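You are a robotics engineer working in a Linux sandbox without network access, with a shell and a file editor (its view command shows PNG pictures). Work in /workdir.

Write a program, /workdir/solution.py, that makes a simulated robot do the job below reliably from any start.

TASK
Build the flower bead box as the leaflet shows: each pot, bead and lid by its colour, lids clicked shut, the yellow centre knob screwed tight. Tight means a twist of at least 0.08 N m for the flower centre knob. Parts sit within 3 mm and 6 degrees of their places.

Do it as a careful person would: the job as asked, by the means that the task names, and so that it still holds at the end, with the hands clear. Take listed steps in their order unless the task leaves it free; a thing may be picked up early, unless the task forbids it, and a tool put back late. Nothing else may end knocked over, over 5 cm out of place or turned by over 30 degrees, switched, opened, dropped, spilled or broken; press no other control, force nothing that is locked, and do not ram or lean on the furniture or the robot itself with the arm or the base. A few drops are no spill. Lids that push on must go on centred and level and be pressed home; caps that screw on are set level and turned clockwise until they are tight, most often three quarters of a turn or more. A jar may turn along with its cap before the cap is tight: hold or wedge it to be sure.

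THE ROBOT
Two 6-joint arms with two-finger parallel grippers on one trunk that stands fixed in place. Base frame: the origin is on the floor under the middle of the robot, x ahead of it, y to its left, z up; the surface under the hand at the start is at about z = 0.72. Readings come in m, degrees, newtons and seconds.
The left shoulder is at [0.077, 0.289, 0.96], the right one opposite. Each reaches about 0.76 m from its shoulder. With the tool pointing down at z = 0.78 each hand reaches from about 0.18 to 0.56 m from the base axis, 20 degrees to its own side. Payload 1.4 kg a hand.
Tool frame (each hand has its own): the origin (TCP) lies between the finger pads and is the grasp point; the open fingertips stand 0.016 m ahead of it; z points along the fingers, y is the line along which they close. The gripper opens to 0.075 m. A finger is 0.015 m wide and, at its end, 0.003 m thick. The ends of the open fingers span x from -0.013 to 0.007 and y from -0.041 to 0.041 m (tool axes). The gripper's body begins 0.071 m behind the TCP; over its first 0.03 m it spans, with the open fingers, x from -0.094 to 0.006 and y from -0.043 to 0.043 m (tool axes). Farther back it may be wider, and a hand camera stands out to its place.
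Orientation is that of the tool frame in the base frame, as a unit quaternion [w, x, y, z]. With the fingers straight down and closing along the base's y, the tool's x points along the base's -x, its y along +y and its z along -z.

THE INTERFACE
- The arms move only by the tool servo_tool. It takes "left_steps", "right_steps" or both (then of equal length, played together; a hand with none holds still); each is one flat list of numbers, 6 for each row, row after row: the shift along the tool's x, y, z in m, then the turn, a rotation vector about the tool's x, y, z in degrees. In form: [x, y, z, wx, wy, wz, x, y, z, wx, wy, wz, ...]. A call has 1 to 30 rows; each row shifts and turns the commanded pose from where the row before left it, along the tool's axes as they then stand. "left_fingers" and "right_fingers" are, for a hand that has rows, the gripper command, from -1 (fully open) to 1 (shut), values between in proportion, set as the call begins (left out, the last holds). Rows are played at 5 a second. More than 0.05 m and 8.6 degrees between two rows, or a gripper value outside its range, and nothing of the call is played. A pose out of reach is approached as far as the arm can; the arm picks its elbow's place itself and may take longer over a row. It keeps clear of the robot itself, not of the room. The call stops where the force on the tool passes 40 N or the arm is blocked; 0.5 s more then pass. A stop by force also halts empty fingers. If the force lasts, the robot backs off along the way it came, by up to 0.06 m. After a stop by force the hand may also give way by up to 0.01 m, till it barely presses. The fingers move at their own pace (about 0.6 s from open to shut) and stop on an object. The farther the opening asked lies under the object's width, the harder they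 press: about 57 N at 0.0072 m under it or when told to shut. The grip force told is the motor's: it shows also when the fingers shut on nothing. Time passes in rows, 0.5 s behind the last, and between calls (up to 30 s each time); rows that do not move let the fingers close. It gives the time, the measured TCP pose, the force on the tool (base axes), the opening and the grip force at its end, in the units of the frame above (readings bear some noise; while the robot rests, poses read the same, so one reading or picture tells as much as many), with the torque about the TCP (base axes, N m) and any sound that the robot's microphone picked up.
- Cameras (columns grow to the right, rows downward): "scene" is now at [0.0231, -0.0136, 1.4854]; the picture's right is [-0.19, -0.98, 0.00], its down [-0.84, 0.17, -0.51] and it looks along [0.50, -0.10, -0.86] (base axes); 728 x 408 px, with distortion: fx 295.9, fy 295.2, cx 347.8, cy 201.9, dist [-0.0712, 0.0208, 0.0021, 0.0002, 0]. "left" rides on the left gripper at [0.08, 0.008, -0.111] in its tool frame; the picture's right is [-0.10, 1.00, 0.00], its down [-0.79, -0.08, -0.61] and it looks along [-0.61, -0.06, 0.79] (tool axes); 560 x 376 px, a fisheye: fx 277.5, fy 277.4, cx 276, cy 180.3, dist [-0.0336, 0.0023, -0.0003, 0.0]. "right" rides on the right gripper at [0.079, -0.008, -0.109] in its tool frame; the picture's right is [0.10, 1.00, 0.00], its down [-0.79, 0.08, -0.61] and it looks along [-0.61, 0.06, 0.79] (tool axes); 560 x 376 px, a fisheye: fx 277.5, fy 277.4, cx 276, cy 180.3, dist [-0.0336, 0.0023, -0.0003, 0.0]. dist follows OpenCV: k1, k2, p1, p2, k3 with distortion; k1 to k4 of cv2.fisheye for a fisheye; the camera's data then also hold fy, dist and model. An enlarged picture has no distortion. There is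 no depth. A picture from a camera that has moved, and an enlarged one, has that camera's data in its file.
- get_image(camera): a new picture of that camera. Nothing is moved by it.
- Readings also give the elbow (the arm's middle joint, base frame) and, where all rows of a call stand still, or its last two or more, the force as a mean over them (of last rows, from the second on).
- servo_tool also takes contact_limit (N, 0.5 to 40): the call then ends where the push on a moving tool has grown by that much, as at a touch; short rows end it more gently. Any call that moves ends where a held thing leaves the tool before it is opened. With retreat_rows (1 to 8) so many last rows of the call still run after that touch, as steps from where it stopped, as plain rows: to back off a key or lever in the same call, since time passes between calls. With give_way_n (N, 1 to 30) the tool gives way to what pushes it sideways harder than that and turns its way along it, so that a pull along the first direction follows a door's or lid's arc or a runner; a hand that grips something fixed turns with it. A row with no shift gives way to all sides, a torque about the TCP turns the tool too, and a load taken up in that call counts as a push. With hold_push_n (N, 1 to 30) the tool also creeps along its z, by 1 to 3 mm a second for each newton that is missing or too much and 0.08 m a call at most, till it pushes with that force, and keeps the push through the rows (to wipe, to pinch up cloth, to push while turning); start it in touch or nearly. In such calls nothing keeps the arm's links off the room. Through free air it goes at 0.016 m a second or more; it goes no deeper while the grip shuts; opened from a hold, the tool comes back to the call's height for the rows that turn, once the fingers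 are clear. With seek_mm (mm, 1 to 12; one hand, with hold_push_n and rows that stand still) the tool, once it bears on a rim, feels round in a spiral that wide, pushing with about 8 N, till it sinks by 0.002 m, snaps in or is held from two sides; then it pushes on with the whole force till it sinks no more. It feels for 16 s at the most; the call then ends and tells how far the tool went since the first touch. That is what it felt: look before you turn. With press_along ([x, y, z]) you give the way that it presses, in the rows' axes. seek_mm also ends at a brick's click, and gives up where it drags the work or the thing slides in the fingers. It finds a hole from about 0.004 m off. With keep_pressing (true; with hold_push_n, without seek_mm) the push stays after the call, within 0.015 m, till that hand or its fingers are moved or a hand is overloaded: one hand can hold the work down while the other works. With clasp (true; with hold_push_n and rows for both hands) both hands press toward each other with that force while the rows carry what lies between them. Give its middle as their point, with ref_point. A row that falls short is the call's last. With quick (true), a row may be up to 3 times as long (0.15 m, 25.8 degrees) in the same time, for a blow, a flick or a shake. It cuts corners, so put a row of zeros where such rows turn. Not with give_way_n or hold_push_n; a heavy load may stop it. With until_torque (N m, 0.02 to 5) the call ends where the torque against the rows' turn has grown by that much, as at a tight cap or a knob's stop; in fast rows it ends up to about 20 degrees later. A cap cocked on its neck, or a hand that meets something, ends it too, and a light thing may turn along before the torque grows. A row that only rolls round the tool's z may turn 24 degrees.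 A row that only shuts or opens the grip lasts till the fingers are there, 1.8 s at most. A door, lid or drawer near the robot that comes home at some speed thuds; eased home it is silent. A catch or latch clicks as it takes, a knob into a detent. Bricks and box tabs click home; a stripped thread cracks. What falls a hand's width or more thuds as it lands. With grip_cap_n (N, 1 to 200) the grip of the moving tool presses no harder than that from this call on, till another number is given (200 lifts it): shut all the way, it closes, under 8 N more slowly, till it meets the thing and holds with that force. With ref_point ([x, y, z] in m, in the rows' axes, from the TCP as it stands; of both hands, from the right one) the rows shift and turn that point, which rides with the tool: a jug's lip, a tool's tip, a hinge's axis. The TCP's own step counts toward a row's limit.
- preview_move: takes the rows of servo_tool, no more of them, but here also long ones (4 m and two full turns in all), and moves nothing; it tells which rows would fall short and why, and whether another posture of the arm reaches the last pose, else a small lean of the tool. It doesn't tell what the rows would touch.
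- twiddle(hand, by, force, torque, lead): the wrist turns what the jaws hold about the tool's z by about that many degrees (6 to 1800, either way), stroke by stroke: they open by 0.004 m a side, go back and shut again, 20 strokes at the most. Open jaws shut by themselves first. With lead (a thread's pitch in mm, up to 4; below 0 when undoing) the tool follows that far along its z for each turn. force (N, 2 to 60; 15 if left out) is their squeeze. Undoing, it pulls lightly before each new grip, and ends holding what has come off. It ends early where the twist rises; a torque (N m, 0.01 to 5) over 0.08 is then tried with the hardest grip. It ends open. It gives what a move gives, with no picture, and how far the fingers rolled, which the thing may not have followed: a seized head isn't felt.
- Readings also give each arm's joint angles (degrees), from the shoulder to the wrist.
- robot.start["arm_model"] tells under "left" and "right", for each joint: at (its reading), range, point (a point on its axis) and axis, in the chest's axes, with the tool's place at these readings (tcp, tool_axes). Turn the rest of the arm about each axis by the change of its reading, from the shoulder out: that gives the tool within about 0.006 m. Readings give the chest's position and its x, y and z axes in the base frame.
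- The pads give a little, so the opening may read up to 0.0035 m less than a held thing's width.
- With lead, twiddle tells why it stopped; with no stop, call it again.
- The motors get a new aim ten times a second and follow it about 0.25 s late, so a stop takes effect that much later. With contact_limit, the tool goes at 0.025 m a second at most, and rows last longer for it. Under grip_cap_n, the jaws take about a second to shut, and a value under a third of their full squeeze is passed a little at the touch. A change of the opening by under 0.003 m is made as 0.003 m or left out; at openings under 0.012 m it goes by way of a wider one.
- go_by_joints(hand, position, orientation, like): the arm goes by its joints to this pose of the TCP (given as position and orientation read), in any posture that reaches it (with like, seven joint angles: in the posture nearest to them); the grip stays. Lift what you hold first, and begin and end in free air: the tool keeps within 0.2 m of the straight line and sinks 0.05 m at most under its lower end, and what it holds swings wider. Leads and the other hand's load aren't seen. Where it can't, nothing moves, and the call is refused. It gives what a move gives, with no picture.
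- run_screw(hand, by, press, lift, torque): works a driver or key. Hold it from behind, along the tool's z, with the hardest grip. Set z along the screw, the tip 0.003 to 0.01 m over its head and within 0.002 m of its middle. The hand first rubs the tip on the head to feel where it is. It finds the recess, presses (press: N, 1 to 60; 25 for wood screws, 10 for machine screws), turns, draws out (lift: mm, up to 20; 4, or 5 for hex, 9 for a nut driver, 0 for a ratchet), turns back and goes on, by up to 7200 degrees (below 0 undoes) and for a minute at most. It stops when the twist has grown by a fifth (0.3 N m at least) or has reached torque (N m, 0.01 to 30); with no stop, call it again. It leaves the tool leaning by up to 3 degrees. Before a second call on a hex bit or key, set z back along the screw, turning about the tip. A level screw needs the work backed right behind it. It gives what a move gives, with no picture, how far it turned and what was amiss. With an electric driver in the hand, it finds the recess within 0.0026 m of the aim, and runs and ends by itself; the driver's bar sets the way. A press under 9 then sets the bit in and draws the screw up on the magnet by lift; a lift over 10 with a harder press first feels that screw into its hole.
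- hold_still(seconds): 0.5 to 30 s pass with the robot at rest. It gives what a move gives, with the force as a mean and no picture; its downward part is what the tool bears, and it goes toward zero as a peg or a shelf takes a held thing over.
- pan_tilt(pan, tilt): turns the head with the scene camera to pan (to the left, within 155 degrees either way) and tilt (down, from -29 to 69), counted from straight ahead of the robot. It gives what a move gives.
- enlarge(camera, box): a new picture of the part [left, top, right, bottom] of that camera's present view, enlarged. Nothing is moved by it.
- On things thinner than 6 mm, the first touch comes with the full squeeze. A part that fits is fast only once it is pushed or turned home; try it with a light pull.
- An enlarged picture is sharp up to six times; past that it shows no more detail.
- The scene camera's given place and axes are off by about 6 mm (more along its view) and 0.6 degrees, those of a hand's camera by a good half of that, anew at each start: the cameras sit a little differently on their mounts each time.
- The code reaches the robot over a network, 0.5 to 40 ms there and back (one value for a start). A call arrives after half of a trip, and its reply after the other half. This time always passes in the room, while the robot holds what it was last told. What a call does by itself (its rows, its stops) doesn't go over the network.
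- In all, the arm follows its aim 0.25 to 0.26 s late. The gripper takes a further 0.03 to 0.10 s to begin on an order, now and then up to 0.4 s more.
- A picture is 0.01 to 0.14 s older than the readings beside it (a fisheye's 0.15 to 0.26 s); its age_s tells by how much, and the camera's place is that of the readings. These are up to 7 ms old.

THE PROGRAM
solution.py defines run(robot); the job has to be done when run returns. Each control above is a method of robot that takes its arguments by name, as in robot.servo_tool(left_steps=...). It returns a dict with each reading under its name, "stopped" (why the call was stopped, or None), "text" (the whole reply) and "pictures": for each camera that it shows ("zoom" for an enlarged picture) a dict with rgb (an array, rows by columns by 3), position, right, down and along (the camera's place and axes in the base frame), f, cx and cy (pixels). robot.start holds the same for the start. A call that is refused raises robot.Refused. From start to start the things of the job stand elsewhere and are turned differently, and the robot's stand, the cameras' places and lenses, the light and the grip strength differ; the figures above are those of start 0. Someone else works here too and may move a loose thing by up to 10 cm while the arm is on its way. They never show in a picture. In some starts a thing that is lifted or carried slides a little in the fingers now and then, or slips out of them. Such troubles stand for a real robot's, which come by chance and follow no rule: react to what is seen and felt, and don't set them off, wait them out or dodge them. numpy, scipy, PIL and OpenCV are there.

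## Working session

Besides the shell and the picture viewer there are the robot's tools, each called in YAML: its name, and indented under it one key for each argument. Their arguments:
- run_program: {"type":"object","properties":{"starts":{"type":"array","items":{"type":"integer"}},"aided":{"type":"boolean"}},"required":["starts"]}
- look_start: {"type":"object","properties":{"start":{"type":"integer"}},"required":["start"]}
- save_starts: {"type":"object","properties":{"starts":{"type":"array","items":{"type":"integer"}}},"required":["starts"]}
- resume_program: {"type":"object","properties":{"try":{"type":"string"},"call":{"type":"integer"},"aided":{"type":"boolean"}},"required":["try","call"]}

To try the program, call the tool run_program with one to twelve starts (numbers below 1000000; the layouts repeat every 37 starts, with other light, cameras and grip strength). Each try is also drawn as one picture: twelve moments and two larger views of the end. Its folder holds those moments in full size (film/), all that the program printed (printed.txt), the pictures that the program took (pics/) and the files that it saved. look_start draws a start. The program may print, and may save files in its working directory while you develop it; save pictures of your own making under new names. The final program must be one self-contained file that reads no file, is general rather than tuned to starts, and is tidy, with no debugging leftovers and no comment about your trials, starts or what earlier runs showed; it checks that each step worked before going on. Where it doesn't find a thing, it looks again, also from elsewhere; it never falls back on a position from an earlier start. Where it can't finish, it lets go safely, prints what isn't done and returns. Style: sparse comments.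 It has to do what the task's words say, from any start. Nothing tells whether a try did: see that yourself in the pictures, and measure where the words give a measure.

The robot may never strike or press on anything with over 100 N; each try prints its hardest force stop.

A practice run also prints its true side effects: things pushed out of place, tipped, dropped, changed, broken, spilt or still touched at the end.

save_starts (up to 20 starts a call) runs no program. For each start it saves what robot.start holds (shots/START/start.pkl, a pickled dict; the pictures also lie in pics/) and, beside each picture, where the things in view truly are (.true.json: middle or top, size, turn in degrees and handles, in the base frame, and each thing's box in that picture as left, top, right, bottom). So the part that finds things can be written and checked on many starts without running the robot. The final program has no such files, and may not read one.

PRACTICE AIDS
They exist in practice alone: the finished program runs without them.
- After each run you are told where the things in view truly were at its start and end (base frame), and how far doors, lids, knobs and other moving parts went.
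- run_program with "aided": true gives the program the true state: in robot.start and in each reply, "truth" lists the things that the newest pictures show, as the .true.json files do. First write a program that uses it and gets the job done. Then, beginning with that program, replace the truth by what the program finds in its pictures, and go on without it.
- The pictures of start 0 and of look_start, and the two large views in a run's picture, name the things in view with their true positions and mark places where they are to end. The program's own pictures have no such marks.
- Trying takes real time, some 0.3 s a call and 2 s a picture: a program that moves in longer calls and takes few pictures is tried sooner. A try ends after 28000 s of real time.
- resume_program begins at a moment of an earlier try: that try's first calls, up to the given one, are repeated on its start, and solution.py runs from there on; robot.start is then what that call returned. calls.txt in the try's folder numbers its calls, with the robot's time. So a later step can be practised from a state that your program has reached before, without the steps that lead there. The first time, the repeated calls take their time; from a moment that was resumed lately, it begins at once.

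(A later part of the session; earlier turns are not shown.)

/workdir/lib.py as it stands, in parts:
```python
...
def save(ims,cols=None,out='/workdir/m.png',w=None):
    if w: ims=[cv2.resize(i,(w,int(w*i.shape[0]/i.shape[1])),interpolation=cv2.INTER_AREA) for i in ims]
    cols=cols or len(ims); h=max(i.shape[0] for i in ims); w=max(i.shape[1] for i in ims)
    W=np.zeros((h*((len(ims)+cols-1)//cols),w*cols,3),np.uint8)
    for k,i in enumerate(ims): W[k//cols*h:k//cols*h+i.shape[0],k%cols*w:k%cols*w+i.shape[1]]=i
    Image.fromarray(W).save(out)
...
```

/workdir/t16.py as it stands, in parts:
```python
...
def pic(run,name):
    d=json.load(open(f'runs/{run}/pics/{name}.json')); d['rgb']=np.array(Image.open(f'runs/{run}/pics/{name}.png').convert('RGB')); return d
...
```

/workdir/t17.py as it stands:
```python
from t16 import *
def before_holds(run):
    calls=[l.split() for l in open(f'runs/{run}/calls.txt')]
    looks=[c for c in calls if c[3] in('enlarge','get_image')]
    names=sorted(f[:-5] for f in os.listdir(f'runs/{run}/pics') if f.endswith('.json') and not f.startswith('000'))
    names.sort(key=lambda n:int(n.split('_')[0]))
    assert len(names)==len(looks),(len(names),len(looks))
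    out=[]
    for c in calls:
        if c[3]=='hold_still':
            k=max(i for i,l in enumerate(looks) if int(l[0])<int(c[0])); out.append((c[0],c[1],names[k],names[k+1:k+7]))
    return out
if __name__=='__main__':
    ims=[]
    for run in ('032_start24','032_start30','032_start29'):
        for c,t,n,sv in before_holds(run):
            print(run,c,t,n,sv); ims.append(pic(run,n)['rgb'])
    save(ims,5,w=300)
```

run_program:
  starts: [561,556,559,562,565,568,571,574,577,580,583,587]

```text
start 561: the program ran to its end; ended at 1402 s after 979 calls; force stops 0; side effects: none; picture: runs/041_start561/film.png
truly, at the start (base frame, m): flower box foot middle [0.576, -0.08, 0.751], turned -90.0 degrees; round bead middle [0.469, 0.09, 0.734], turned -173.0 degrees; petal pot middle [0.5, 0.203, 0.738], turned -120.0 degrees; petal pot middle [0.585, 0.246, 0.738], turned -50.0 degrees; round bead middle [0.535, -0.252, 0.734], turned -7.0 degrees; round bead middle [0.442, -0.186, 0.729], turned 95.0 degrees; petal pot middle [0.589, 0.162, 0.738], turned -105.0 degrees; petal pot middle [0.589, 0.073, 0.738], turned -70.0 degrees; round bead middle [0.485, 0.035, 0.734], turned -90.0 degrees; petal pot middle [0.566, 0.342, 0.738], turned 36.0 degrees; round bead middle [0.464, 0.134, 0.734], turned 15.0 degrees; petal lid middle [0.499, -0.307, 0.738], turned -75.0 degrees; petal lid middle [0.589, -0.403, 0.738], turned 83.0 degrees; petal lid middle [0.588, -0.215, 0.738], turned -11.0 degrees; petal lid middle [0.59, -0.323, 0.738], turned -65.0 degrees; petal lid middle [0.499, -0.388, 0.738], turned -110.0 degrees
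truly, at the end (base frame, m): flower box foot middle [0.339, 0.01, 0.745], turned -89.0 degrees; round bead middle [0.392, 0.01, 0.743], turned -178.0 degrees; petal pot middle [0.35, -0.04, 0.743], turned -162.0 degrees; petal pot middle [0.349, 0.06, 0.743], turned -17.0 degrees; round bead middle [0.352, -0.045, 0.743], turned -168.0 degrees; round bead middle [0.285, -0.024, 0.743], turned 104.0 degrees; petal pot middle [0.386, 0.011, 0.743], turned -89.0 degrees; petal pot middle [0.29, 0.04, 0.743], turned 55.0 degrees; round bead middle [0.284, 0.044, 0.743], turned 56.0 degrees; petal pot middle [0.29, -0.021, 0.743], turned 126.0 degrees; petal lid middle [0.386, 0.011, 0.761], turned -90.0 degrees; petal lid middle [0.35, -0.039, 0.761], turned -163.0 degrees; petal lid middle [0.29, -0.021, 0.761], turned 127.0 degrees; petal lid middle [0.29, 0.041, 0.761], turned 55.0 degrees; petal lid middle [0.349, 0.06, 0.761], turned -18.0 degrees; flower centre knob middle [0.333, 0.01, 0.769], turned 170.0 degrees
The box is built.

start 556: the program ran to its end; ended at 1452 s after 992 calls; force stops 0; side effects: none; picture: runs/041_start556/film.png
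truly, at the start (base frame, m): flower box foot middle [0.476, -0.03, 0.751], turned -90.0 degrees; round bead middle [0.411, 0.165, 0.734], turned -31.0 degrees; petal pot middle [0.4, 0.253, 0.738], turned -120.0 degrees; petal pot middle [0.485, 0.296, 0.738], turned -50.0 degrees; round bead middle [0.395, -0.195, 0.734], turned -90.0 degrees; round bead middle [0.299, -0.174, 0.728], turned 2.0 degrees; petal pot middle [0.489, 0.212, 0.738], turned -105.0 degrees; petal pot middle [0.489, 0.123, 0.738], turned -70.0 degrees; round bead middle [0.296, 0.132, 0.728], turned -16.0 degrees; petal pot middle [0.411, 0.386, 0.738], turned -122.0 degrees; round bead middle [0.233, 0.157, 0.728], turned 60.0 degrees; petal lid middle [0.399, -0.257, 0.738], turned -75.0 degrees; petal lid middle [0.475, -0.349, 0.738], turned 104.0 degrees; petal lid middle [0.489, -0.184, 0.738], turned -100.0 degrees; petal lid middle [0.49, -0.273, 0.738], turned -65.0 degrees; petal lid middle [0.377, -0.358, 0.738], turned -91.0 degrees
truly, at the end (base frame, m): flower box foot middle [0.427, -0.02, 0.751], turned -91.0 degrees; round bead middle [0.481, -0.021, 0.749], turned 101.0 degrees; petal pot middle [0.437, -0.071, 0.749], turned -162.0 degrees; petal pot middle [0.439, 0.03, 0.749], turned -20.0 degrees; round bead middle [0.439, -0.076, 0.749], turned -169.0 degrees; round bead middle [0.374, -0.054, 0.749], turned -142.0 degrees; petal pot middle [0.475, -0.021, 0.749], turned -90.0 degrees; petal pot middle [0.379, 0.012, 0.749], turned 53.0 degrees; round bead middle [0.374, 0.015, 0.749], turned 122.0 degrees; petal pot middle [0.378, -0.05, 0.749], turned 126.0 degrees; round bead middle [0.441, 0.035, 0.749], turned 173.0 degrees; petal lid middle [0.475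, -0.021, 0.767], turned -90.0 degrees; petal lid middle [0.437, -0.071, 0.767], turned -162.0 degrees; petal lid middle [0.378, -0.05, 0.767], turned 125.0 degrees; petal lid middle [0.379, 0.012, 0.767], turned 53.0 degrees; petal lid middle [0.439, 0.03, 0.767], turned -20.0 degrees
Trouble with the red pot: the red pot is not where it was
The box is built.

start 559: the program ran to its end; ended at 1367 s after 944 calls; force stops 0; side effects: none; picture: runs/041_start559/film.png
truly, at the start (base frame, m): flower box foot middle [0.526, -0.08, 0.751], turned -90.0 degrees; round bead middle [0.39, 0.131, 0.728], turned -159.0 degrees; petal pot middle [0.45, 0.203, 0.738], turned -120.0 degrees; petal pot middle [0.534, 0.253, 0.738], turned -7.0 degrees; round bead middle [0.475, -0.218, 0.734], turned -97.0 degrees; round bead middle [0.409, -0.167, 0.734], turned 93.0 degrees; petal pot middle [0.539, 0.162, 0.738], turned -105.0 degrees; petal pot middle [0.539, 0.073, 0.738], turned -70.0 degrees; round bead middle [0.411, -0.01, 0.734], turned -160.0 degrees; petal pot middle [0.5, 0.342, 0.738], turned 54.0 degrees; round bead middle [0.445, 0.135, 0.734], turned -90.0 degrees; petal lid middle [0.449, -0.307, 0.738], turned -75.0 degrees; petal lid middle [0.535, -0.412, 0.738], turned -125.0 degrees; petal lid middle [0.539, -0.234, 0.738], turned -100.0 degrees; petal lid middle [0.541, -0.309, 0.738], turned -17.0 degrees; petal lid middle [0.449, -0.388, 0.738], turned -110.0 degrees
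truly, at the end (base frame, m): flower box foot middle [0.307, -0.005, 0.745], turned -91.0 degrees; round bead middle [0.361, -0.006, 0.743], turned -115.0 degrees; petal pot middle [0.317, -0.055, 0.743], turned -162.0 degrees; petal pot middle [0.319, 0.045, 0.743], turned -20.0 degrees; round bead middle [0.32, -0.061, 0.743], turned -169.0 degrees; round bead middle [0.254, -0.038, 0.743], turned -31.0 degrees; petal pot middle [0.355, -0.006, 0.743], turned -91.0 degrees; petal pot middle [0.26, 0.027, 0.743], turned 53.0 degrees; petal pot middle [0.258, -0.035, 0.743], turned 125.0 degrees; round bead middle [0.321, 0.051, 0.743], turned -24.0 degrees; petal lid middle [0.355, -0.006, 0.761], turned -92.0 degrees; petal lid middle [0.317, -0.055, 0.761], turned -162.0 degrees; petal lid middle [0.258, -0.035, 0.761], turned 125.0 degrees; petal lid middle [0.26, 0.027, 0.761], turned 52.0 degrees; petal lid middle [0.319, 0.045, 0.761], turned -20.0 degrees; flower centre knob middle [0.302, -0.005, 0.769], turned 45.0 degrees
The box is built.

start 562: the program ran to its end; ended at 1498 s after 1028 calls; force stops 0; side effects: none; picture: runs/041_start562/film.png
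truly, at the start (base frame, m): flower box foot middle [0.526, -0.08, 0.751], turned -90.0 degrees; round bead middle [0.3, 0.056, 0.728], turned 28.0 degrees; petal pot middle [0.45, 0.203, 0.738], turned -120.0 degrees; petal pot middle [0.549, 0.314, 0.738], turned 117.0 degrees; round bead middle [0.393, -0.225, 0.728], turned 91.0 degrees; round bead middle [0.389, -0.175, 0.729], turned -89.0 degrees; petal pot middle [0.539, 0.162, 0.738], turned -105.0 degrees; petal pot middle [0.504, 0.083, 0.738], turned -157.0 degrees; round bead middle [0.435, 0.035, 0.734], turned -90.0 degrees; petal pot middle [0.441, 0.338, 0.738], turned 119.0 degrees; round bead middle [0.333, 0.148, 0.728], turned 41.0 degrees; petal lid middle [0.449, -0.307, 0.738], turned -75.0 degrees; petal lid middle [0.535, -0.412, 0.738], turned -125.0 degrees; petal lid middle [0.539, -0.234, 0.738], turned -100.0 degrees; petal lid middle [0.54, -0.323, 0.738], turned -65.0 degrees; petal lid middle [0.449, -0.388, 0.738], turned -110.0 degrees
truly, at the end (base frame, m): flower box foot middle [0.318, 0.004, 0.745], turned -88.0 degrees; round bead middle [0.372, 0.005, 0.743], turned 27.0 degrees; petal pot middle [0.331, -0.047, 0.743], turned -160.0 degrees; petal pot middle [0.327, 0.054, 0.743], turned -17.0 degrees; round bead middle [0.333, -0.052, 0.743], turned 155.0 degrees; round bead middle [0.266, -0.032, 0.743], turned -119.0 degrees; petal pot middle [0.366, 0.004, 0.743], turned -88.0 degrees; petal pot middle [0.268, 0.033, 0.743], turned 55.0 degrees; round bead middle [0.263, 0.037, 0.743], turned 38.0 degrees; petal pot middle [0.271, -0.029, 0.743], turned 129.0 degrees; round bead middle [0.328, 0.06, 0.743], turned 113.0 degrees; petal lid middle [0.366, 0.004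, 0.761], turned -89.0 degrees; petal lid middle [0.331, -0.047, 0.761], turned -159.0 degrees; petal lid middle [0.271, -0.029, 0.761], turned 129.0 degrees; petal lid middle [0.268, 0.033, 0.761], turned 55.0 degrees; petal lid middle [0.327, 0.054, 0.761], turned -18.0 degrees
Trouble with the foot: the foot has moved
The box is built.

start 565: the program ran to its end; ended at 1442 s after 979 calls; force stops 0; side effects: none; picture: runs/041_start565/film.png
truly, at the start (base frame, m): flower box foot middle [0.526, -0.13, 0.751], turned -90.0 degrees; round bead middle [0.349, 0.051, 0.728], turned 37.0 degrees; petal pot middle [0.45, 0.153, 0.738], turned -120.0 degrees; petal pot middle [0.532, 0.187, 0.738], turned 90.0 degrees; round bead middle [0.352, -0.253, 0.728], turned -69.0 degrees; round bead middle [0.435, -0.245, 0.734], turned -90.0 degrees; petal pot middle [0.539, 0.112, 0.738], turned -105.0 degrees; petal pot middle [0.539, 0.023, 0.738], turned -70.0 degrees; round bead middle [0.407, -0.079, 0.734], turned 161.0 degrees; petal pot middle [0.471, 0.288, 0.738], turned 111.0 degrees; round bead middle [0.43, 0.042, 0.734], turned 164.0 degrees; petal lid middle [0.453, -0.31, 0.738], turned -11.0 degrees; petal lid middle [0.535, -0.462, 0.738], turned -125.0 degrees; petal lid middle [0.539, -0.284, 0.738], turned -100.0 degrees; petal lid middle [0.54, -0.373, 0.738], turned -65.0 degrees; petal lid middle [0.449, -0.438, 0.738], turned -110.0 degrees
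truly, at the end (base frame, m): flower box foot middle [0.309, -0.011, 0.745], turned -163.0 degrees; round bead middle [0.325, -0.063, 0.743], turned 24.0 degrees; petal pot middle [0.265, -0.036, 0.743], turned 125.0 degrees; petal pot middle [0.361, -0.007, 0.743], turned -90.0 degrees; round bead middle [0.26, -0.039, 0.743], turned 146.0 degrees; round bead middle [0.26, 0.029, 0.743], turned 45.0 degrees; petal pot middle [0.323, -0.057, 0.743], turned -163.0 degrees; petal pot middle [0.325, 0.044, 0.743], turned -20.0 degrees; petal pot middle [0.265, 0.026, 0.743], turned 52.0 degrees; round bead middle [0.367, -0.007, 0.743], turned -31.0 degrees; petal lid middle [0.323, -0.057, 0.761], turned -162.0 degrees; petal lid middle [0.265, -0.036, 0.761], turned 125.0 degrees; petal lid middle [0.265, 0.026, 0.761], turned 53.0 degrees; petal lid middle [0.325, 0.044, 0.761], turned -19.0 degrees; petal lid middle [0.361, -0.007, 0.761], turned -90.0 degrees; flower centre knob middle [0.308, -0.006, 0.769], turned 47.0 degrees
Trouble with the foot: the red bead is not where it was
The box is built.

start 568: the program ran to its end; ended at 309 s after 211 calls; force stops 0; side effects: none; picture: runs/041_start568/film.png
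truly, at the start (base frame, m): flower box foot middle [0.576, -0.08, 0.751], turned -90.0 degrees; round bead middle [0.352, 0.095, 0.728], turned -142.0 degrees; petal pot middle [0.5, 0.203, 0.738], turned -120.0 degrees; petal pot middle [0.585, 0.246, 0.738], turned -50.0 degrees; round bead middle [0.479, -0.242, 0.734], turned 20.0 degrees; round bead middle [0.485, -0.195, 0.734], turned -90.0 degrees; petal pot middle [0.589, 0.162, 0.738], turned -105.0 degrees; petal pot middle [0.589, 0.073, 0.738], turned -70.0 degrees; round bead middle [0.403, 0.072, 0.728], turned -80.0 degrees; petal pot middle [0.499, 0.289, 0.738], turned -80.0 degrees; round bead middle [0.313, 0.092, 0.728], turned 9.0 degrees; petal lid middle [0.499, -0.307, 0.738], turned -75.0 degrees; petal lid middle [0.585, -0.402, 0.738], turned -94.0 degrees; petal lid middle [0.574, -0.219, 0.738], turned 5.0 degrees; petal lid middle [0.59, -0.323, 0.738], turned -65.0 degrees; petal lid middle [0.499, -0.388, 0.738], turned -110.0 degrees
truly, at the end (base frame, m): flower box foot middle [0.576, -0.08, 0.751], turned -90.0 degrees; round bead middle [0.382, 0.172, 0.728], turned -142.0 degrees; petal pot middle [0.5, 0.203, 0.738], turned -120.0 degrees; petal pot middle [0.585, 0.246, 0.738], turned -50.0 degrees; round bead middle [0.479, -0.242, 0.734], turned 20.0 degrees; round bead middle [0.485, -0.195, 0.734], turned -90.0 degrees; petal pot middle [0.589, 0.162, 0.738], turned -105.0 degrees; petal pot middle [0.589, 0.073, 0.738], turned -70.0 degrees; round bead middle [0.403, 0.072, 0.728], turned -80.0 degrees; petal pot middle [0.499, 0.289, 0.738], turned -80.0 degrees; round bead middle [0.397, 0.262, 0.728], turned 10.0 degrees; petal lid middle [0.499, -0.307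, 0.738], turned -75.0 degrees; petal lid middle [0.585, -0.402, 0.738], turned -94.0 degrees; petal lid middle [0.574, -0.219, 0.738], turned 5.0 degrees; petal lid middle [0.59, -0.323, 0.738], turned -65.0 degrees; petal lid middle [0.499, -0.388, 0.738], turned -110.0 degrees
Trouble with the foot: the blue bead is not where it was
Trouble with the foot: the blue bead is not where it was
Trouble with the foot: the blue bead is not where it was
Trouble with the foot: the blue bead is not where it was
Trouble with the foot: the blue bead is not where it was
Trouble with the foot: the blue bead is not where it was
Trouble with the foot: the blue bead is not where it was
Trouble with the foot: the blue bead is not where it was
Stopped: the blue bead is not where it was. Not done: the foot, the red pot, the purple pot, the blue pot, the teal pot, the orange pot, the red bead, the purple bead, the blue bead, the teal bead, the orange bead, the red lid, the purple lid, the blue lid, the teal lid, the orange lid, the knob.

start 571: the program ran to its end; ended at 1577 s after 1082 calls; force stops 0; side effects: none; picture: runs/041_start571/film.png
truly, at the start (base frame, m): flower box foot middle [0.357, 0.077, 0.751], turned 84.0 degrees; round bead middle [0.363, 0.261, 0.734], turned -102.0 degrees; petal pot middle [0.4, 0.353, 0.738], turned -120.0 degrees; petal pot middle [0.49, 0.385, 0.738], turned 75.0 degrees; round bead middle [0.295, -0.153, 0.728], turned 82.0 degrees; round bead middle [0.302, -0.07, 0.728], turned 70.0 degrees; petal pot middle [0.489, 0.312, 0.738], turned -105.0 degrees; petal pot middle [0.489, 0.223, 0.738], turned -70.0 degrees; round bead middle [0.36, 0.202, 0.734], turned -75.0 degrees; petal pot middle [0.4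, 0.48, 0.738], turned 59.0 degrees; round bead middle [0.313, 0.283, 0.728], turned 15.0 degrees; petal lid middle [0.399, -0.157, 0.738], turned -75.0 degrees; petal lid middle [0.485, -0.262, 0.738], turned -125.0 degrees; petal lid middle [0.489, -0.084, 0.738], turned -100.0 degrees; petal lid middle [0.49, -0.173, 0.738], turned -65.0 degrees; petal lid middle [0.399, -0.238, 0.738], turned -110.0 degrees
truly, at the end (base frame, m): flower box foot middle [0.419, 0.012, 0.751], turned 126.0 degrees; round bead middle [0.377, -0.019, 0.749], turned 114.0 degrees; petal pot middle [0.38, 0.046, 0.749], turned 54.0 degrees; petal pot middle [0.44, -0.036, 0.749], turned -160.0 degrees; round bead middle [0.375, 0.049, 0.749], turned -134.0 degrees; round bead middle [0.441, 0.072, 0.749], turned -133.0 degrees; petal pot middle [0.381, -0.016, 0.749], turned 126.0 degrees; petal pot middle [0.476, 0.015, 0.749], turned -89.0 degrees; round bead middle [0.483, 0.015, 0.749], turned -33.0 degrees; petal pot middle [0.439, 0.066, 0.749], turned -19.0 degrees; round bead middle [0.442, -0.041, 0.749], turned -175.0 degrees; petal lid middle [0.381, -0.016, 0.767], turned 127.0 degrees; petal lid middle [0.38, 0.046, 0.767], turned 53.0 degrees; petal lid middle [0.439, 0.066, 0.767], turned -19.0 degrees; petal lid middle [0.476, 0.015, 0.767], turned -88.0 degrees; petal lid middle [0.44, -0.035, 0.767], turned -161.0 degrees
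Trouble with the red pot: the red pot is not where it was
The box is built.

start 574: the program ran to its end; ended at 1446 s after 974 calls; force stops 0; side effects: none; picture: runs/041_start574/film.png
truly, at the start (base frame, m): flower box foot middle [0.476, -0.13, 0.751], turned -90.0 degrees; round bead middle [0.302, 0.014, 0.728], turned -171.0 degrees; petal pot middle [0.4, 0.153, 0.738], turned -120.0 degrees; petal pot middle [0.485, 0.196, 0.738], turned -50.0 degrees; round bead middle [0.395, -0.295, 0.734], turned -90.0 degrees; round bead middle [0.359, -0.246, 0.734], turned -149.0 degrees; petal pot middle [0.489, 0.112, 0.738], turned -105.0 degrees; petal pot middle [0.489, 0.023, 0.738], turned -70.0 degrees; round bead middle [0.356, -0.073, 0.734], turned 50.0 degrees; petal pot middle [0.406, 0.273, 0.738], turned -94.0 degrees; round bead middle [0.263, -0.001, 0.728], turned -80.0 degrees; petal lid middle [0.399, -0.357, 0.738], turned -75.0 degrees; petal lid middle [0.485, -0.462, 0.738], turned -125.0 degrees; petal lid middle [0.452, -0.284, 0.738], turned 76.0 degrees; petal lid middle [0.49, -0.373, 0.738], turned -65.0 degrees; petal lid middle [0.399, -0.438, 0.738], turned -110.0 degrees
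truly, at the end (base frame, m): flower box foot middle [0.429, -0.021, 0.751], turned -90.0 degrees; round bead middle [0.482, -0.022, 0.749], turned -140.0 degrees; petal pot middle [0.439, -0.072, 0.749], turned -162.0 degrees; petal pot middle [0.439, 0.029, 0.749], turned -18.0 degrees; round bead middle [0.44, -0.078, 0.749], turned -20.0 degrees; round bead middle [0.375, -0.056, 0.749], turned -98.0 degrees; petal pot middle [0.476, -0.022, 0.749], turned -90.0 degrees; petal pot middle [0.38, 0.01, 0.749], turned 54.0 degrees; round bead middle [0.375, 0.014, 0.749], turned -162.0 degrees; petal pot middle [0.38, -0.052, 0.749], turned 126.0 degrees; round bead middle [0.442, 0.035, 0.749], turned -114.0 degrees; petal lid middle [0.476, -0.022, 0.767], turned -90.0 degrees; petal lid middle [0.439, -0.072, 0.767], turned -162.0 degrees; petal lid middle [0.38, -0.052, 0.767], turned 126.0 degrees; petal lid middle [0.38, 0.01, 0.767], turned 54.0 degrees; petal lid middle [0.439, 0.029, 0.767], turned -19.0 degrees
The box is built.

start 577: the program ran to its end; ended at 1453 s after 1029 calls; force stops 0; side effects: none; picture: runs/041_start577/film.png
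truly, at the start (base frame, m): flower box foot middle [0.526, 0.07, 0.751], turned -90.0 degrees; round bead middle [0.264, 0.2, 0.728], turned -55.0 degrees; petal pot middle [0.456, 0.36, 0.738], turned -16.0 degrees; petal pot middle [0.55, 0.392, 0.738], turned 168.0 degrees; round bead middle [0.47, -0.086, 0.734], turned -40.0 degrees; round bead middle [0.347, -0.077, 0.728], turned -142.0 degrees; petal pot middle [0.524, 0.286, 0.738], turned 2.0 degrees; petal pot middle [0.533, 0.206, 0.738], turned -106.0 degrees; round bead middle [0.368, 0.135, 0.728], turned -150.0 degrees; petal pot middle [0.449, 0.439, 0.738], turned -80.0 degrees; round bead middle [0.407, 0.275, 0.734], turned 129.0 degrees; petal lid middle [0.438, -0.152, 0.738], turned -166.0 degrees; petal lid middle [0.535, -0.262, 0.738], turned -125.0 degrees; petal lid middle [0.539, -0.084, 0.738], turned -100.0 degrees; petal lid middle [0.54, -0.173, 0.738], turned -65.0 degrees; petal lid middle [0.449, -0.238, 0.738], turned -110.0 degrees
truly, at the end (base frame, m): flower box foot middle [0.308, -0.007, 0.745], turned -90.0 degrees; round bead middle [0.361, -0.007, 0.743], turned -55.0 degrees; petal pot middle [0.319, -0.057, 0.743], turned -162.0 degrees; petal pot middle [0.318, 0.043, 0.743], turned -18.0 degrees; round bead middle [0.254, -0.041, 0.743], turned 74.0 degrees; petal pot middle [0.355, -0.007, 0.743], turned -90.0 degrees; petal pot middle [0.259, 0.024, 0.743], turned 54.0 degrees; round bead middle [0.254, 0.028, 0.743], turned 70.0 degrees; petal pot middle [0.259, -0.038, 0.743], turned 127.0 degrees; petal lid middle [0.355, -0.007, 0.761], turned -90.0 degrees; petal lid middle [0.319, -0.057, 0.761], turned -161.0 degrees; petal lid middle [0.259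, -0.038, 0.761], turned 127.0 degrees; petal lid middle [0.259, 0.024, 0.761], turned 54.0 degrees; petal lid middle [0.318, 0.043, 0.761], turned -18.0 degrees; flower centre knob middle [0.302, -0.007, 0.769], turned 163.0 degrees
The box is built.

start 580: the program ran to its end; ended at 1449 s after 992 calls; force stops 0; side effects: none; picture: runs/041_start580/film.png
truly, at the start (base frame, m): flower box foot middle [0.526, 0.02, 0.751], turned -90.0 degrees; round bead middle [0.314, 0.203, 0.728], turned 80.0 degrees; petal pot middle [0.431, 0.279, 0.738], turned 76.0 degrees; petal pot middle [0.535, 0.346, 0.738], turned -50.0 degrees; round bead middle [0.346, -0.169, 0.728], turned 141.0 degrees; round bead middle [0.37, -0.127, 0.728], turned -81.0 degrees; petal pot middle [0.539, 0.262, 0.738], turned -105.0 degrees; petal pot middle [0.539, 0.173, 0.738], turned -70.0 degrees; round bead middle [0.46, 0.146, 0.734], turned -128.0 degrees; petal pot middle [0.521, 0.428, 0.738], turned 168.0 degrees; round bead middle [0.353, 0.151, 0.728], turned 154.0 degrees; petal lid middle [0.449, -0.207, 0.738], turned -75.0 degrees; petal lid middle [0.547, -0.318, 0.738], turned -56.0 degrees; petal lid middle [0.539, -0.134, 0.738], turned -100.0 degrees; petal lid middle [0.54, -0.223, 0.738], turned -65.0 degrees; petal lid middle [0.428, -0.28, 0.738], turned -174.0 degrees
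truly, at the end (base frame, m): flower box foot middle [0.309, -0.002, 0.745], turned -92.0 degrees; round bead middle [0.364, -0.004, 0.743], turned 80.0 degrees; petal pot middle [0.319, -0.053, 0.743], turned -163.0 degrees; petal pot middle [0.321, 0.048, 0.743], turned -20.0 degrees; round bead middle [0.32, -0.059, 0.743], turned 67.0 degrees; round bead middle [0.256, -0.035, 0.743], turned -138.0 degrees; petal pot middle [0.357, -0.004, 0.743], turned -91.0 degrees; petal pot middle [0.262, 0.031, 0.743], turned 51.0 degrees; petal pot middle [0.26, -0.032, 0.743], turned 124.0 degrees; round bead middle [0.323, 0.054, 0.743], turned -31.0 degrees; petal lid middle [0.357, -0.004, 0.761], turned -91.0 degrees; petal lid middle [0.319, -0.053, 0.761], turned -164.0 degrees; petal lid middle [0.26, -0.032, 0.761], turned 124.0 degrees; petal lid middle [0.262, 0.031, 0.761], turned 51.0 degrees; petal lid middle [0.321, 0.048, 0.761], turned -20.0 degrees; flower centre knob middle [0.304, -0.002, 0.769], turned 121.0 degrees
Trouble with finding the parts: the foot has moved
The box is built.

start 583: the program ran to its end; ended at 1383 s after 939 calls; force stops 0; side effects: none; picture: runs/041_start583/film.png
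truly, at the start (base frame, m): flower box foot middle [0.526, -0.08, 0.751], turned -90.0 degrees; round bead middle [0.358, 0.069, 0.728], turned -53.0 degrees; petal pot middle [0.45, 0.203, 0.738], turned -120.0 degrees; petal pot middle [0.535, 0.246, 0.738], turned -50.0 degrees; round bead middle [0.375, -0.283, 0.728], turned -29.0 degrees; round bead middle [0.409, -0.173, 0.734], turned -78.0 degrees; petal pot middle [0.537, 0.164, 0.738], turned 113.0 degrees; petal pot middle [0.532, 0.093, 0.738], turned -91.0 degrees; round bead middle [0.394, -0.028, 0.728], turned 98.0 degrees; petal pot middle [0.446, 0.31, 0.738], turned 19.0 degrees; round bead middle [0.371, 0.124, 0.728], turned -165.0 degrees; petal lid middle [0.449, -0.307, 0.738], turned -75.0 degrees; petal lid middle [0.535, -0.412, 0.738], turned -125.0 degrees; petal lid middle [0.539, -0.234, 0.738], turned -100.0 degrees; petal lid middle [0.54, -0.323, 0.738], turned -65.0 degrees; petal lid middle [0.424, -0.394, 0.738], turned -152.0 degrees
truly, at the end (base frame, m): flower box foot middle [0.31, 0.005, 0.745], turned -18.0 degrees; round bead middle [0.326, 0.056, 0.743], turned 17.0 degrees; petal pot middle [0.361, 0.0, 0.743], turned -89.0 degrees; petal pot middle [0.266, 0.03, 0.743], turned 54.0 degrees; round bead middle [0.367, -0.001, 0.743], turned -27.0 degrees; round bead middle [0.327, -0.057, 0.743], turned -133.0 degrees; petal pot middle [0.325, 0.05, 0.743], turned -18.0 degrees; petal pot middle [0.265, -0.031, 0.743], turned 126.0 degrees; petal pot middle [0.325, -0.051, 0.743], turned -162.0 degrees; round bead middle [0.26, 0.034, 0.743], turned -21.0 degrees; petal lid middle [0.325, 0.05, 0.761], turned -19.0 degrees; petal lid middle [0.361, -0.001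, 0.761], turned -89.0 degrees; petal lid middle [0.325, -0.051, 0.761], turned -162.0 degrees; petal lid middle [0.265, -0.031, 0.761], turned 127.0 degrees; petal lid middle [0.266, 0.03, 0.761], turned 54.0 degrees; flower centre knob middle [0.309, 0.0, 0.769], turned 140.0 degrees
The box is built.

start 587: the program ran to its end; ended at 1422 s after 977 calls; force stops 0; side effects: none; picture: runs/041_start587/film.png
truly, at the start (base frame, m): flower box foot middle [0.526, -0.08, 0.751], turned -90.0 degrees; round bead middle [0.322, 0.068, 0.728], turned -29.0 degrees; petal pot middle [0.45, 0.203, 0.738], turned -120.0 degrees; petal pot middle [0.535, 0.246, 0.738], turned -50.0 degrees; round bead middle [0.346, -0.214, 0.728], turned -102.0 degrees; round bead middle [0.422, -0.219, 0.734], turned 122.0 degrees; petal pot middle [0.543, 0.145, 0.738], turned 96.0 degrees; petal pot middle [0.504, 0.06, 0.738], turned 162.0 degrees; round bead middle [0.413, -0.048, 0.734], turned -62.0 degrees; petal pot middle [0.449, 0.289, 0.738], turned -80.0 degrees; round bead middle [0.357, 0.125, 0.728], turned -97.0 degrees; petal lid middle [0.449, -0.307, 0.738], turned -75.0 degrees; petal lid middle [0.535, -0.412, 0.738], turned -125.0 degrees; petal lid middle [0.539, -0.234, 0.738], turned -100.0 degrees; petal lid middle [0.54, -0.323, 0.738], turned -65.0 degrees; petal lid middle [0.449, -0.388, 0.738], turned -110.0 degrees
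truly, at the end (base frame, m): flower box foot middle [0.31, 0.002, 0.745], turned -18.0 degrees; round bead middle [0.325, 0.053, 0.743], turned 47.0 degrees; petal pot middle [0.361, -0.003, 0.743], turned -90.0 degrees; petal pot middle [0.265, 0.027, 0.743], turned 54.0 degrees; round bead middle [0.367, -0.003, 0.743], turned -96.0 degrees; round bead middle [0.326, -0.058, 0.743], turned 55.0 degrees; petal pot middle [0.324, 0.047, 0.743], turned -18.0 degrees; petal pot middle [0.266, -0.035, 0.743], turned 127.0 degrees; petal pot middle [0.325, -0.053, 0.743], turned -161.0 degrees; round bead middle [0.26, 0.03, 0.743], turned 106.0 degrees; petal lid middle [0.324, 0.047, 0.761], turned -18.0 degrees; petal lid middle [0.361, -0.003, 0.761], turned -89.0 degrees; petal lid middle [0.325, -0.053, 0.761], turned -160.0 degrees; petal lid middle [0.266, -0.034, 0.761], turned 127.0 degrees; petal lid middle [0.265, 0.027, 0.761], turned 54.0 degrees; flower centre knob middle [0.308, -0.003, 0.769], turned 101.0 degrees
Trouble with finding the parts: the foot has moved
The box is built.
```

```bash
cd /workdir; cat > t35.py <<'EOF'
from t17 import *
run='041_start568'; ims=[]
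H=before_holds(run)
for c,t,n,sv in H: print(c,t,n,sv)
for n in [H[0][2],H[1][2],H[2][2],H[5][2],H[0][3][1],H[0][3][2]]:
    im=pic(run,n)['rgb']; print(n,im.shape); im=cv2.resize(im,(500,int(500*im.shape[0]/im.shape[1]))); cv2.putText(im,n,(5,25),0,0.7,(255,255,0),2); ims.append(im)
save(ims,3)
EOF
python3 t35.py
```

```text
110 157.3 131_zoom ['139_zoom', '140_zoom', '141_zoom', '142_zoom', '143_zoom', '144_zoom']
124 178.6 148_zoom ['155_zoom', '156_zoom', '157_zoom', '158_zoom', '159_zoom', '160_zoom']
138 199.9 164_zoom ['171_zoom', '172_zoom', '173_zoom', '174_zoom', '175_zoom', '176_zoom']
152 221.0 179_zoom ['186_zoom', '187_zoom', '188_zoom', '189_zoom', '190_zoom', '191_zoom']
166 241.8 195_zoom ['202_zoom', '203_zoom', '204_zoom', '205_zoom', '206_zoom', '207_zoom']
180 263.2 210_zoom ['217_zoom', '218_zoom', '219_zoom', '220_zoom', '221_zoom', '222_zoom']
194 283.6 226_zoom ['232_zoom', '233_zoom', '234_zoom', '235_zoom', '236_zoom', '237_zoom']
131_zoom (560, 560, 3)
148_zoom (560, 560, 3)
164_zoom (560, 560, 3)
210_zoom (560, 560, 3)
140_zoom (409, 728, 3)
141_zoom (409, 728, 3)
```

View /workdir/m.png

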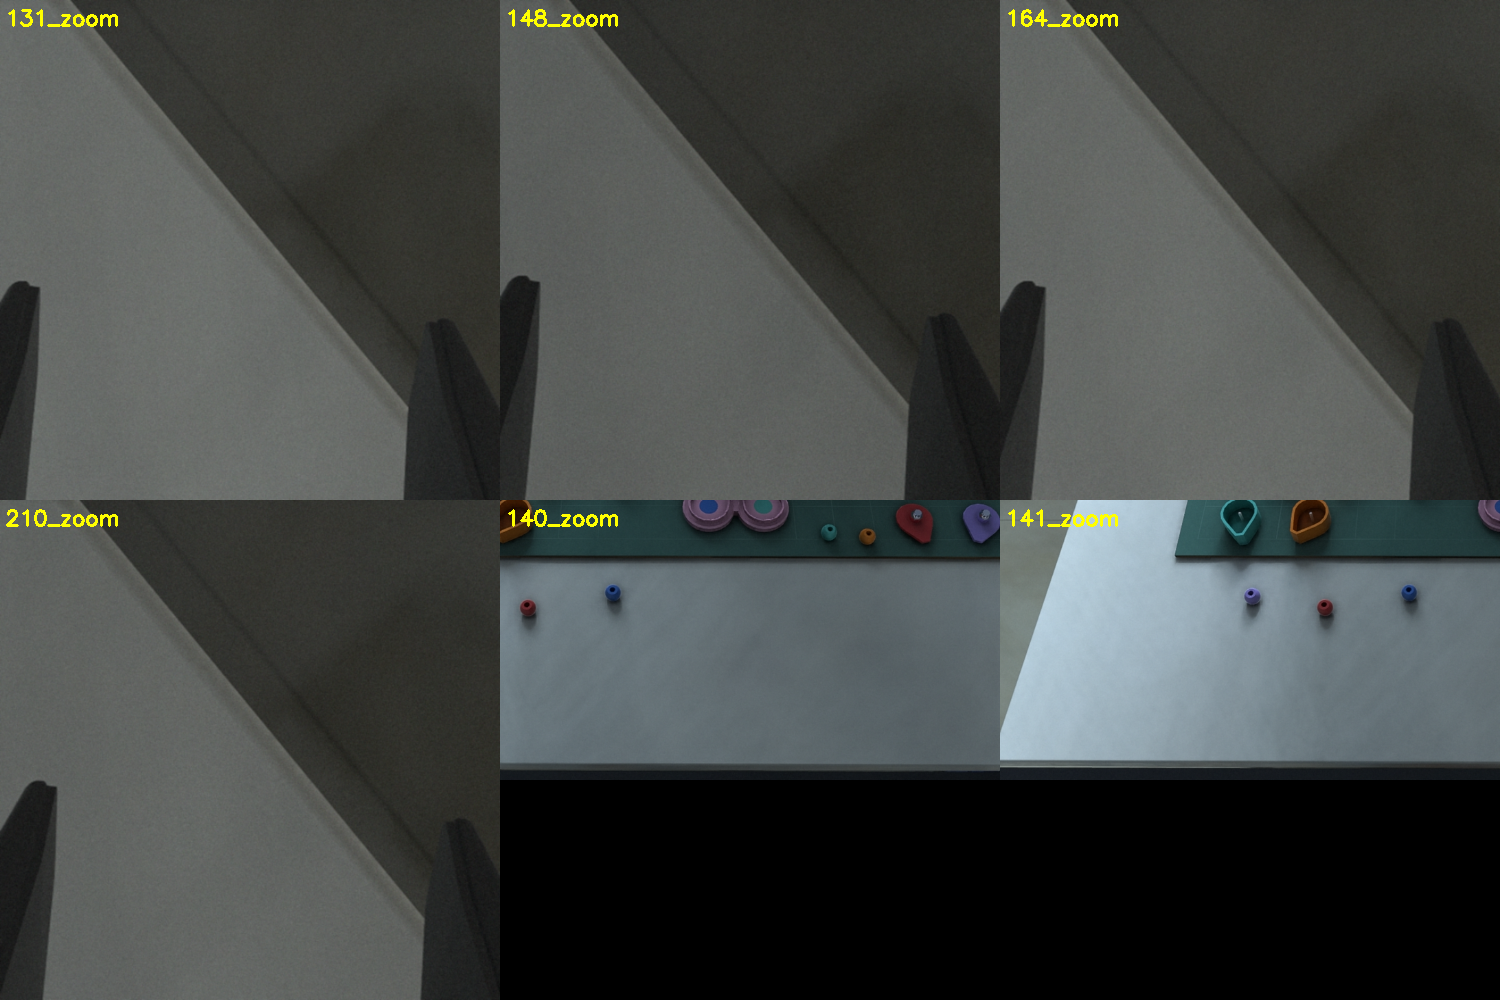

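```bash
cd /workdir; cmp solution.py final_041.py && echo same; ls src; wc -l solution.py; cat t26.py; cat t16.py
```

```text
same
10_geom.py
20_shapes.py
30_picture.py
40_arm.py
50_scene.py
60_plan.py
70_job.py
80_steps.py
1787 solution.py
from t17 import *
import sys
R=sys.argv[1]
runs=sorted((os.path.basename(r) for r in glob.glob(f'runs/{R}_start*')),key=lambda r:int(r.split('start')[1]))
ends=[];tr=[]
for run in runs:
    names=sorted((f[:-5] for f in os.listdir(f'runs/{run}/pics') if f.endswith('.json') and not f.startswith('000')),key=lambda n:int(n.split('_')[0]))
    im=pic(run,names[-1])['rgb'].copy(); im=cv2.resize(im,(400,400)); cv2.putText(im,run,(5,25),0,0.8,(255,255,255),2); ends.append(im)
    for c,t,n,sv in before_holds(run):
        print(run,c,t,n,sv); im=cv2.resize(pic(run,n)['rgb'],(400,400)); cv2.putText(im,run+' '+n,(5,25),0,0.7,(255,255,0),2); tr.append(im)
save(ends,4,w=380); os.rename('m.png','m1.png')
if tr: save(tr,4,w=380); os.rename('m.png','m2.png')
from lib import *
import json,lib
lib.log=lambda *a:None
def pic(run,name):
    d=json.load(open(f'runs/{run}/pics/{name}.json')); d['rgb']=np.array(Image.open(f'runs/{run}/pics/{name}.png').convert('RGB')); return d
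src=open('dbg.py').read()
exec(src[src.index('def restore'):])
lib.show=lambda *a:None
class Rb: pass
def offline(run,names):
    job=restore(Rb(),'runs/030_start124/ck_thepurplepot.pkl'); t=job.table
    for a in job.arms: a.stick=np.zeros((2,6)); a.error=np.zeros(12)
    for p in t.parts.values(): p.pose=p.fitted=None
    t.lens=Picture(pic(run,[f[:-5] for f in sorted(os.listdir(f'runs/{run}/pics')) if f.endswith('scene.json')][1])); t.find_mat(t.lens)
    return job,[Picture(pic(run,n+'_zoom'),t.lens.white) for n in names]
if __name__=='__main__':
    job,P=offline('032_start22',[str(n) for n in range(501,507)]); t=job.table
    print(t.front,t.back,t.mat_centre,t.mat_axes)
    for c in COLOURS: t.parts['pot',c].fitted=t.parts['pot',c].home
    t.parts['bead','red'].fitted=t.parts['bead','red'].home
    t.find_foot(P); print(origin(t.foot.pose))
    for p,T in t.find_loose(P).items(): p.put(T); print(p,origin(T),t.off_mat(origin(T)))
    p=t.parts['bead','purple']
    print([job.plan.holding(a,p,p.frame).min() for a in job.arms])
    save([P[2].rgb,P[5].rgb],1)
```

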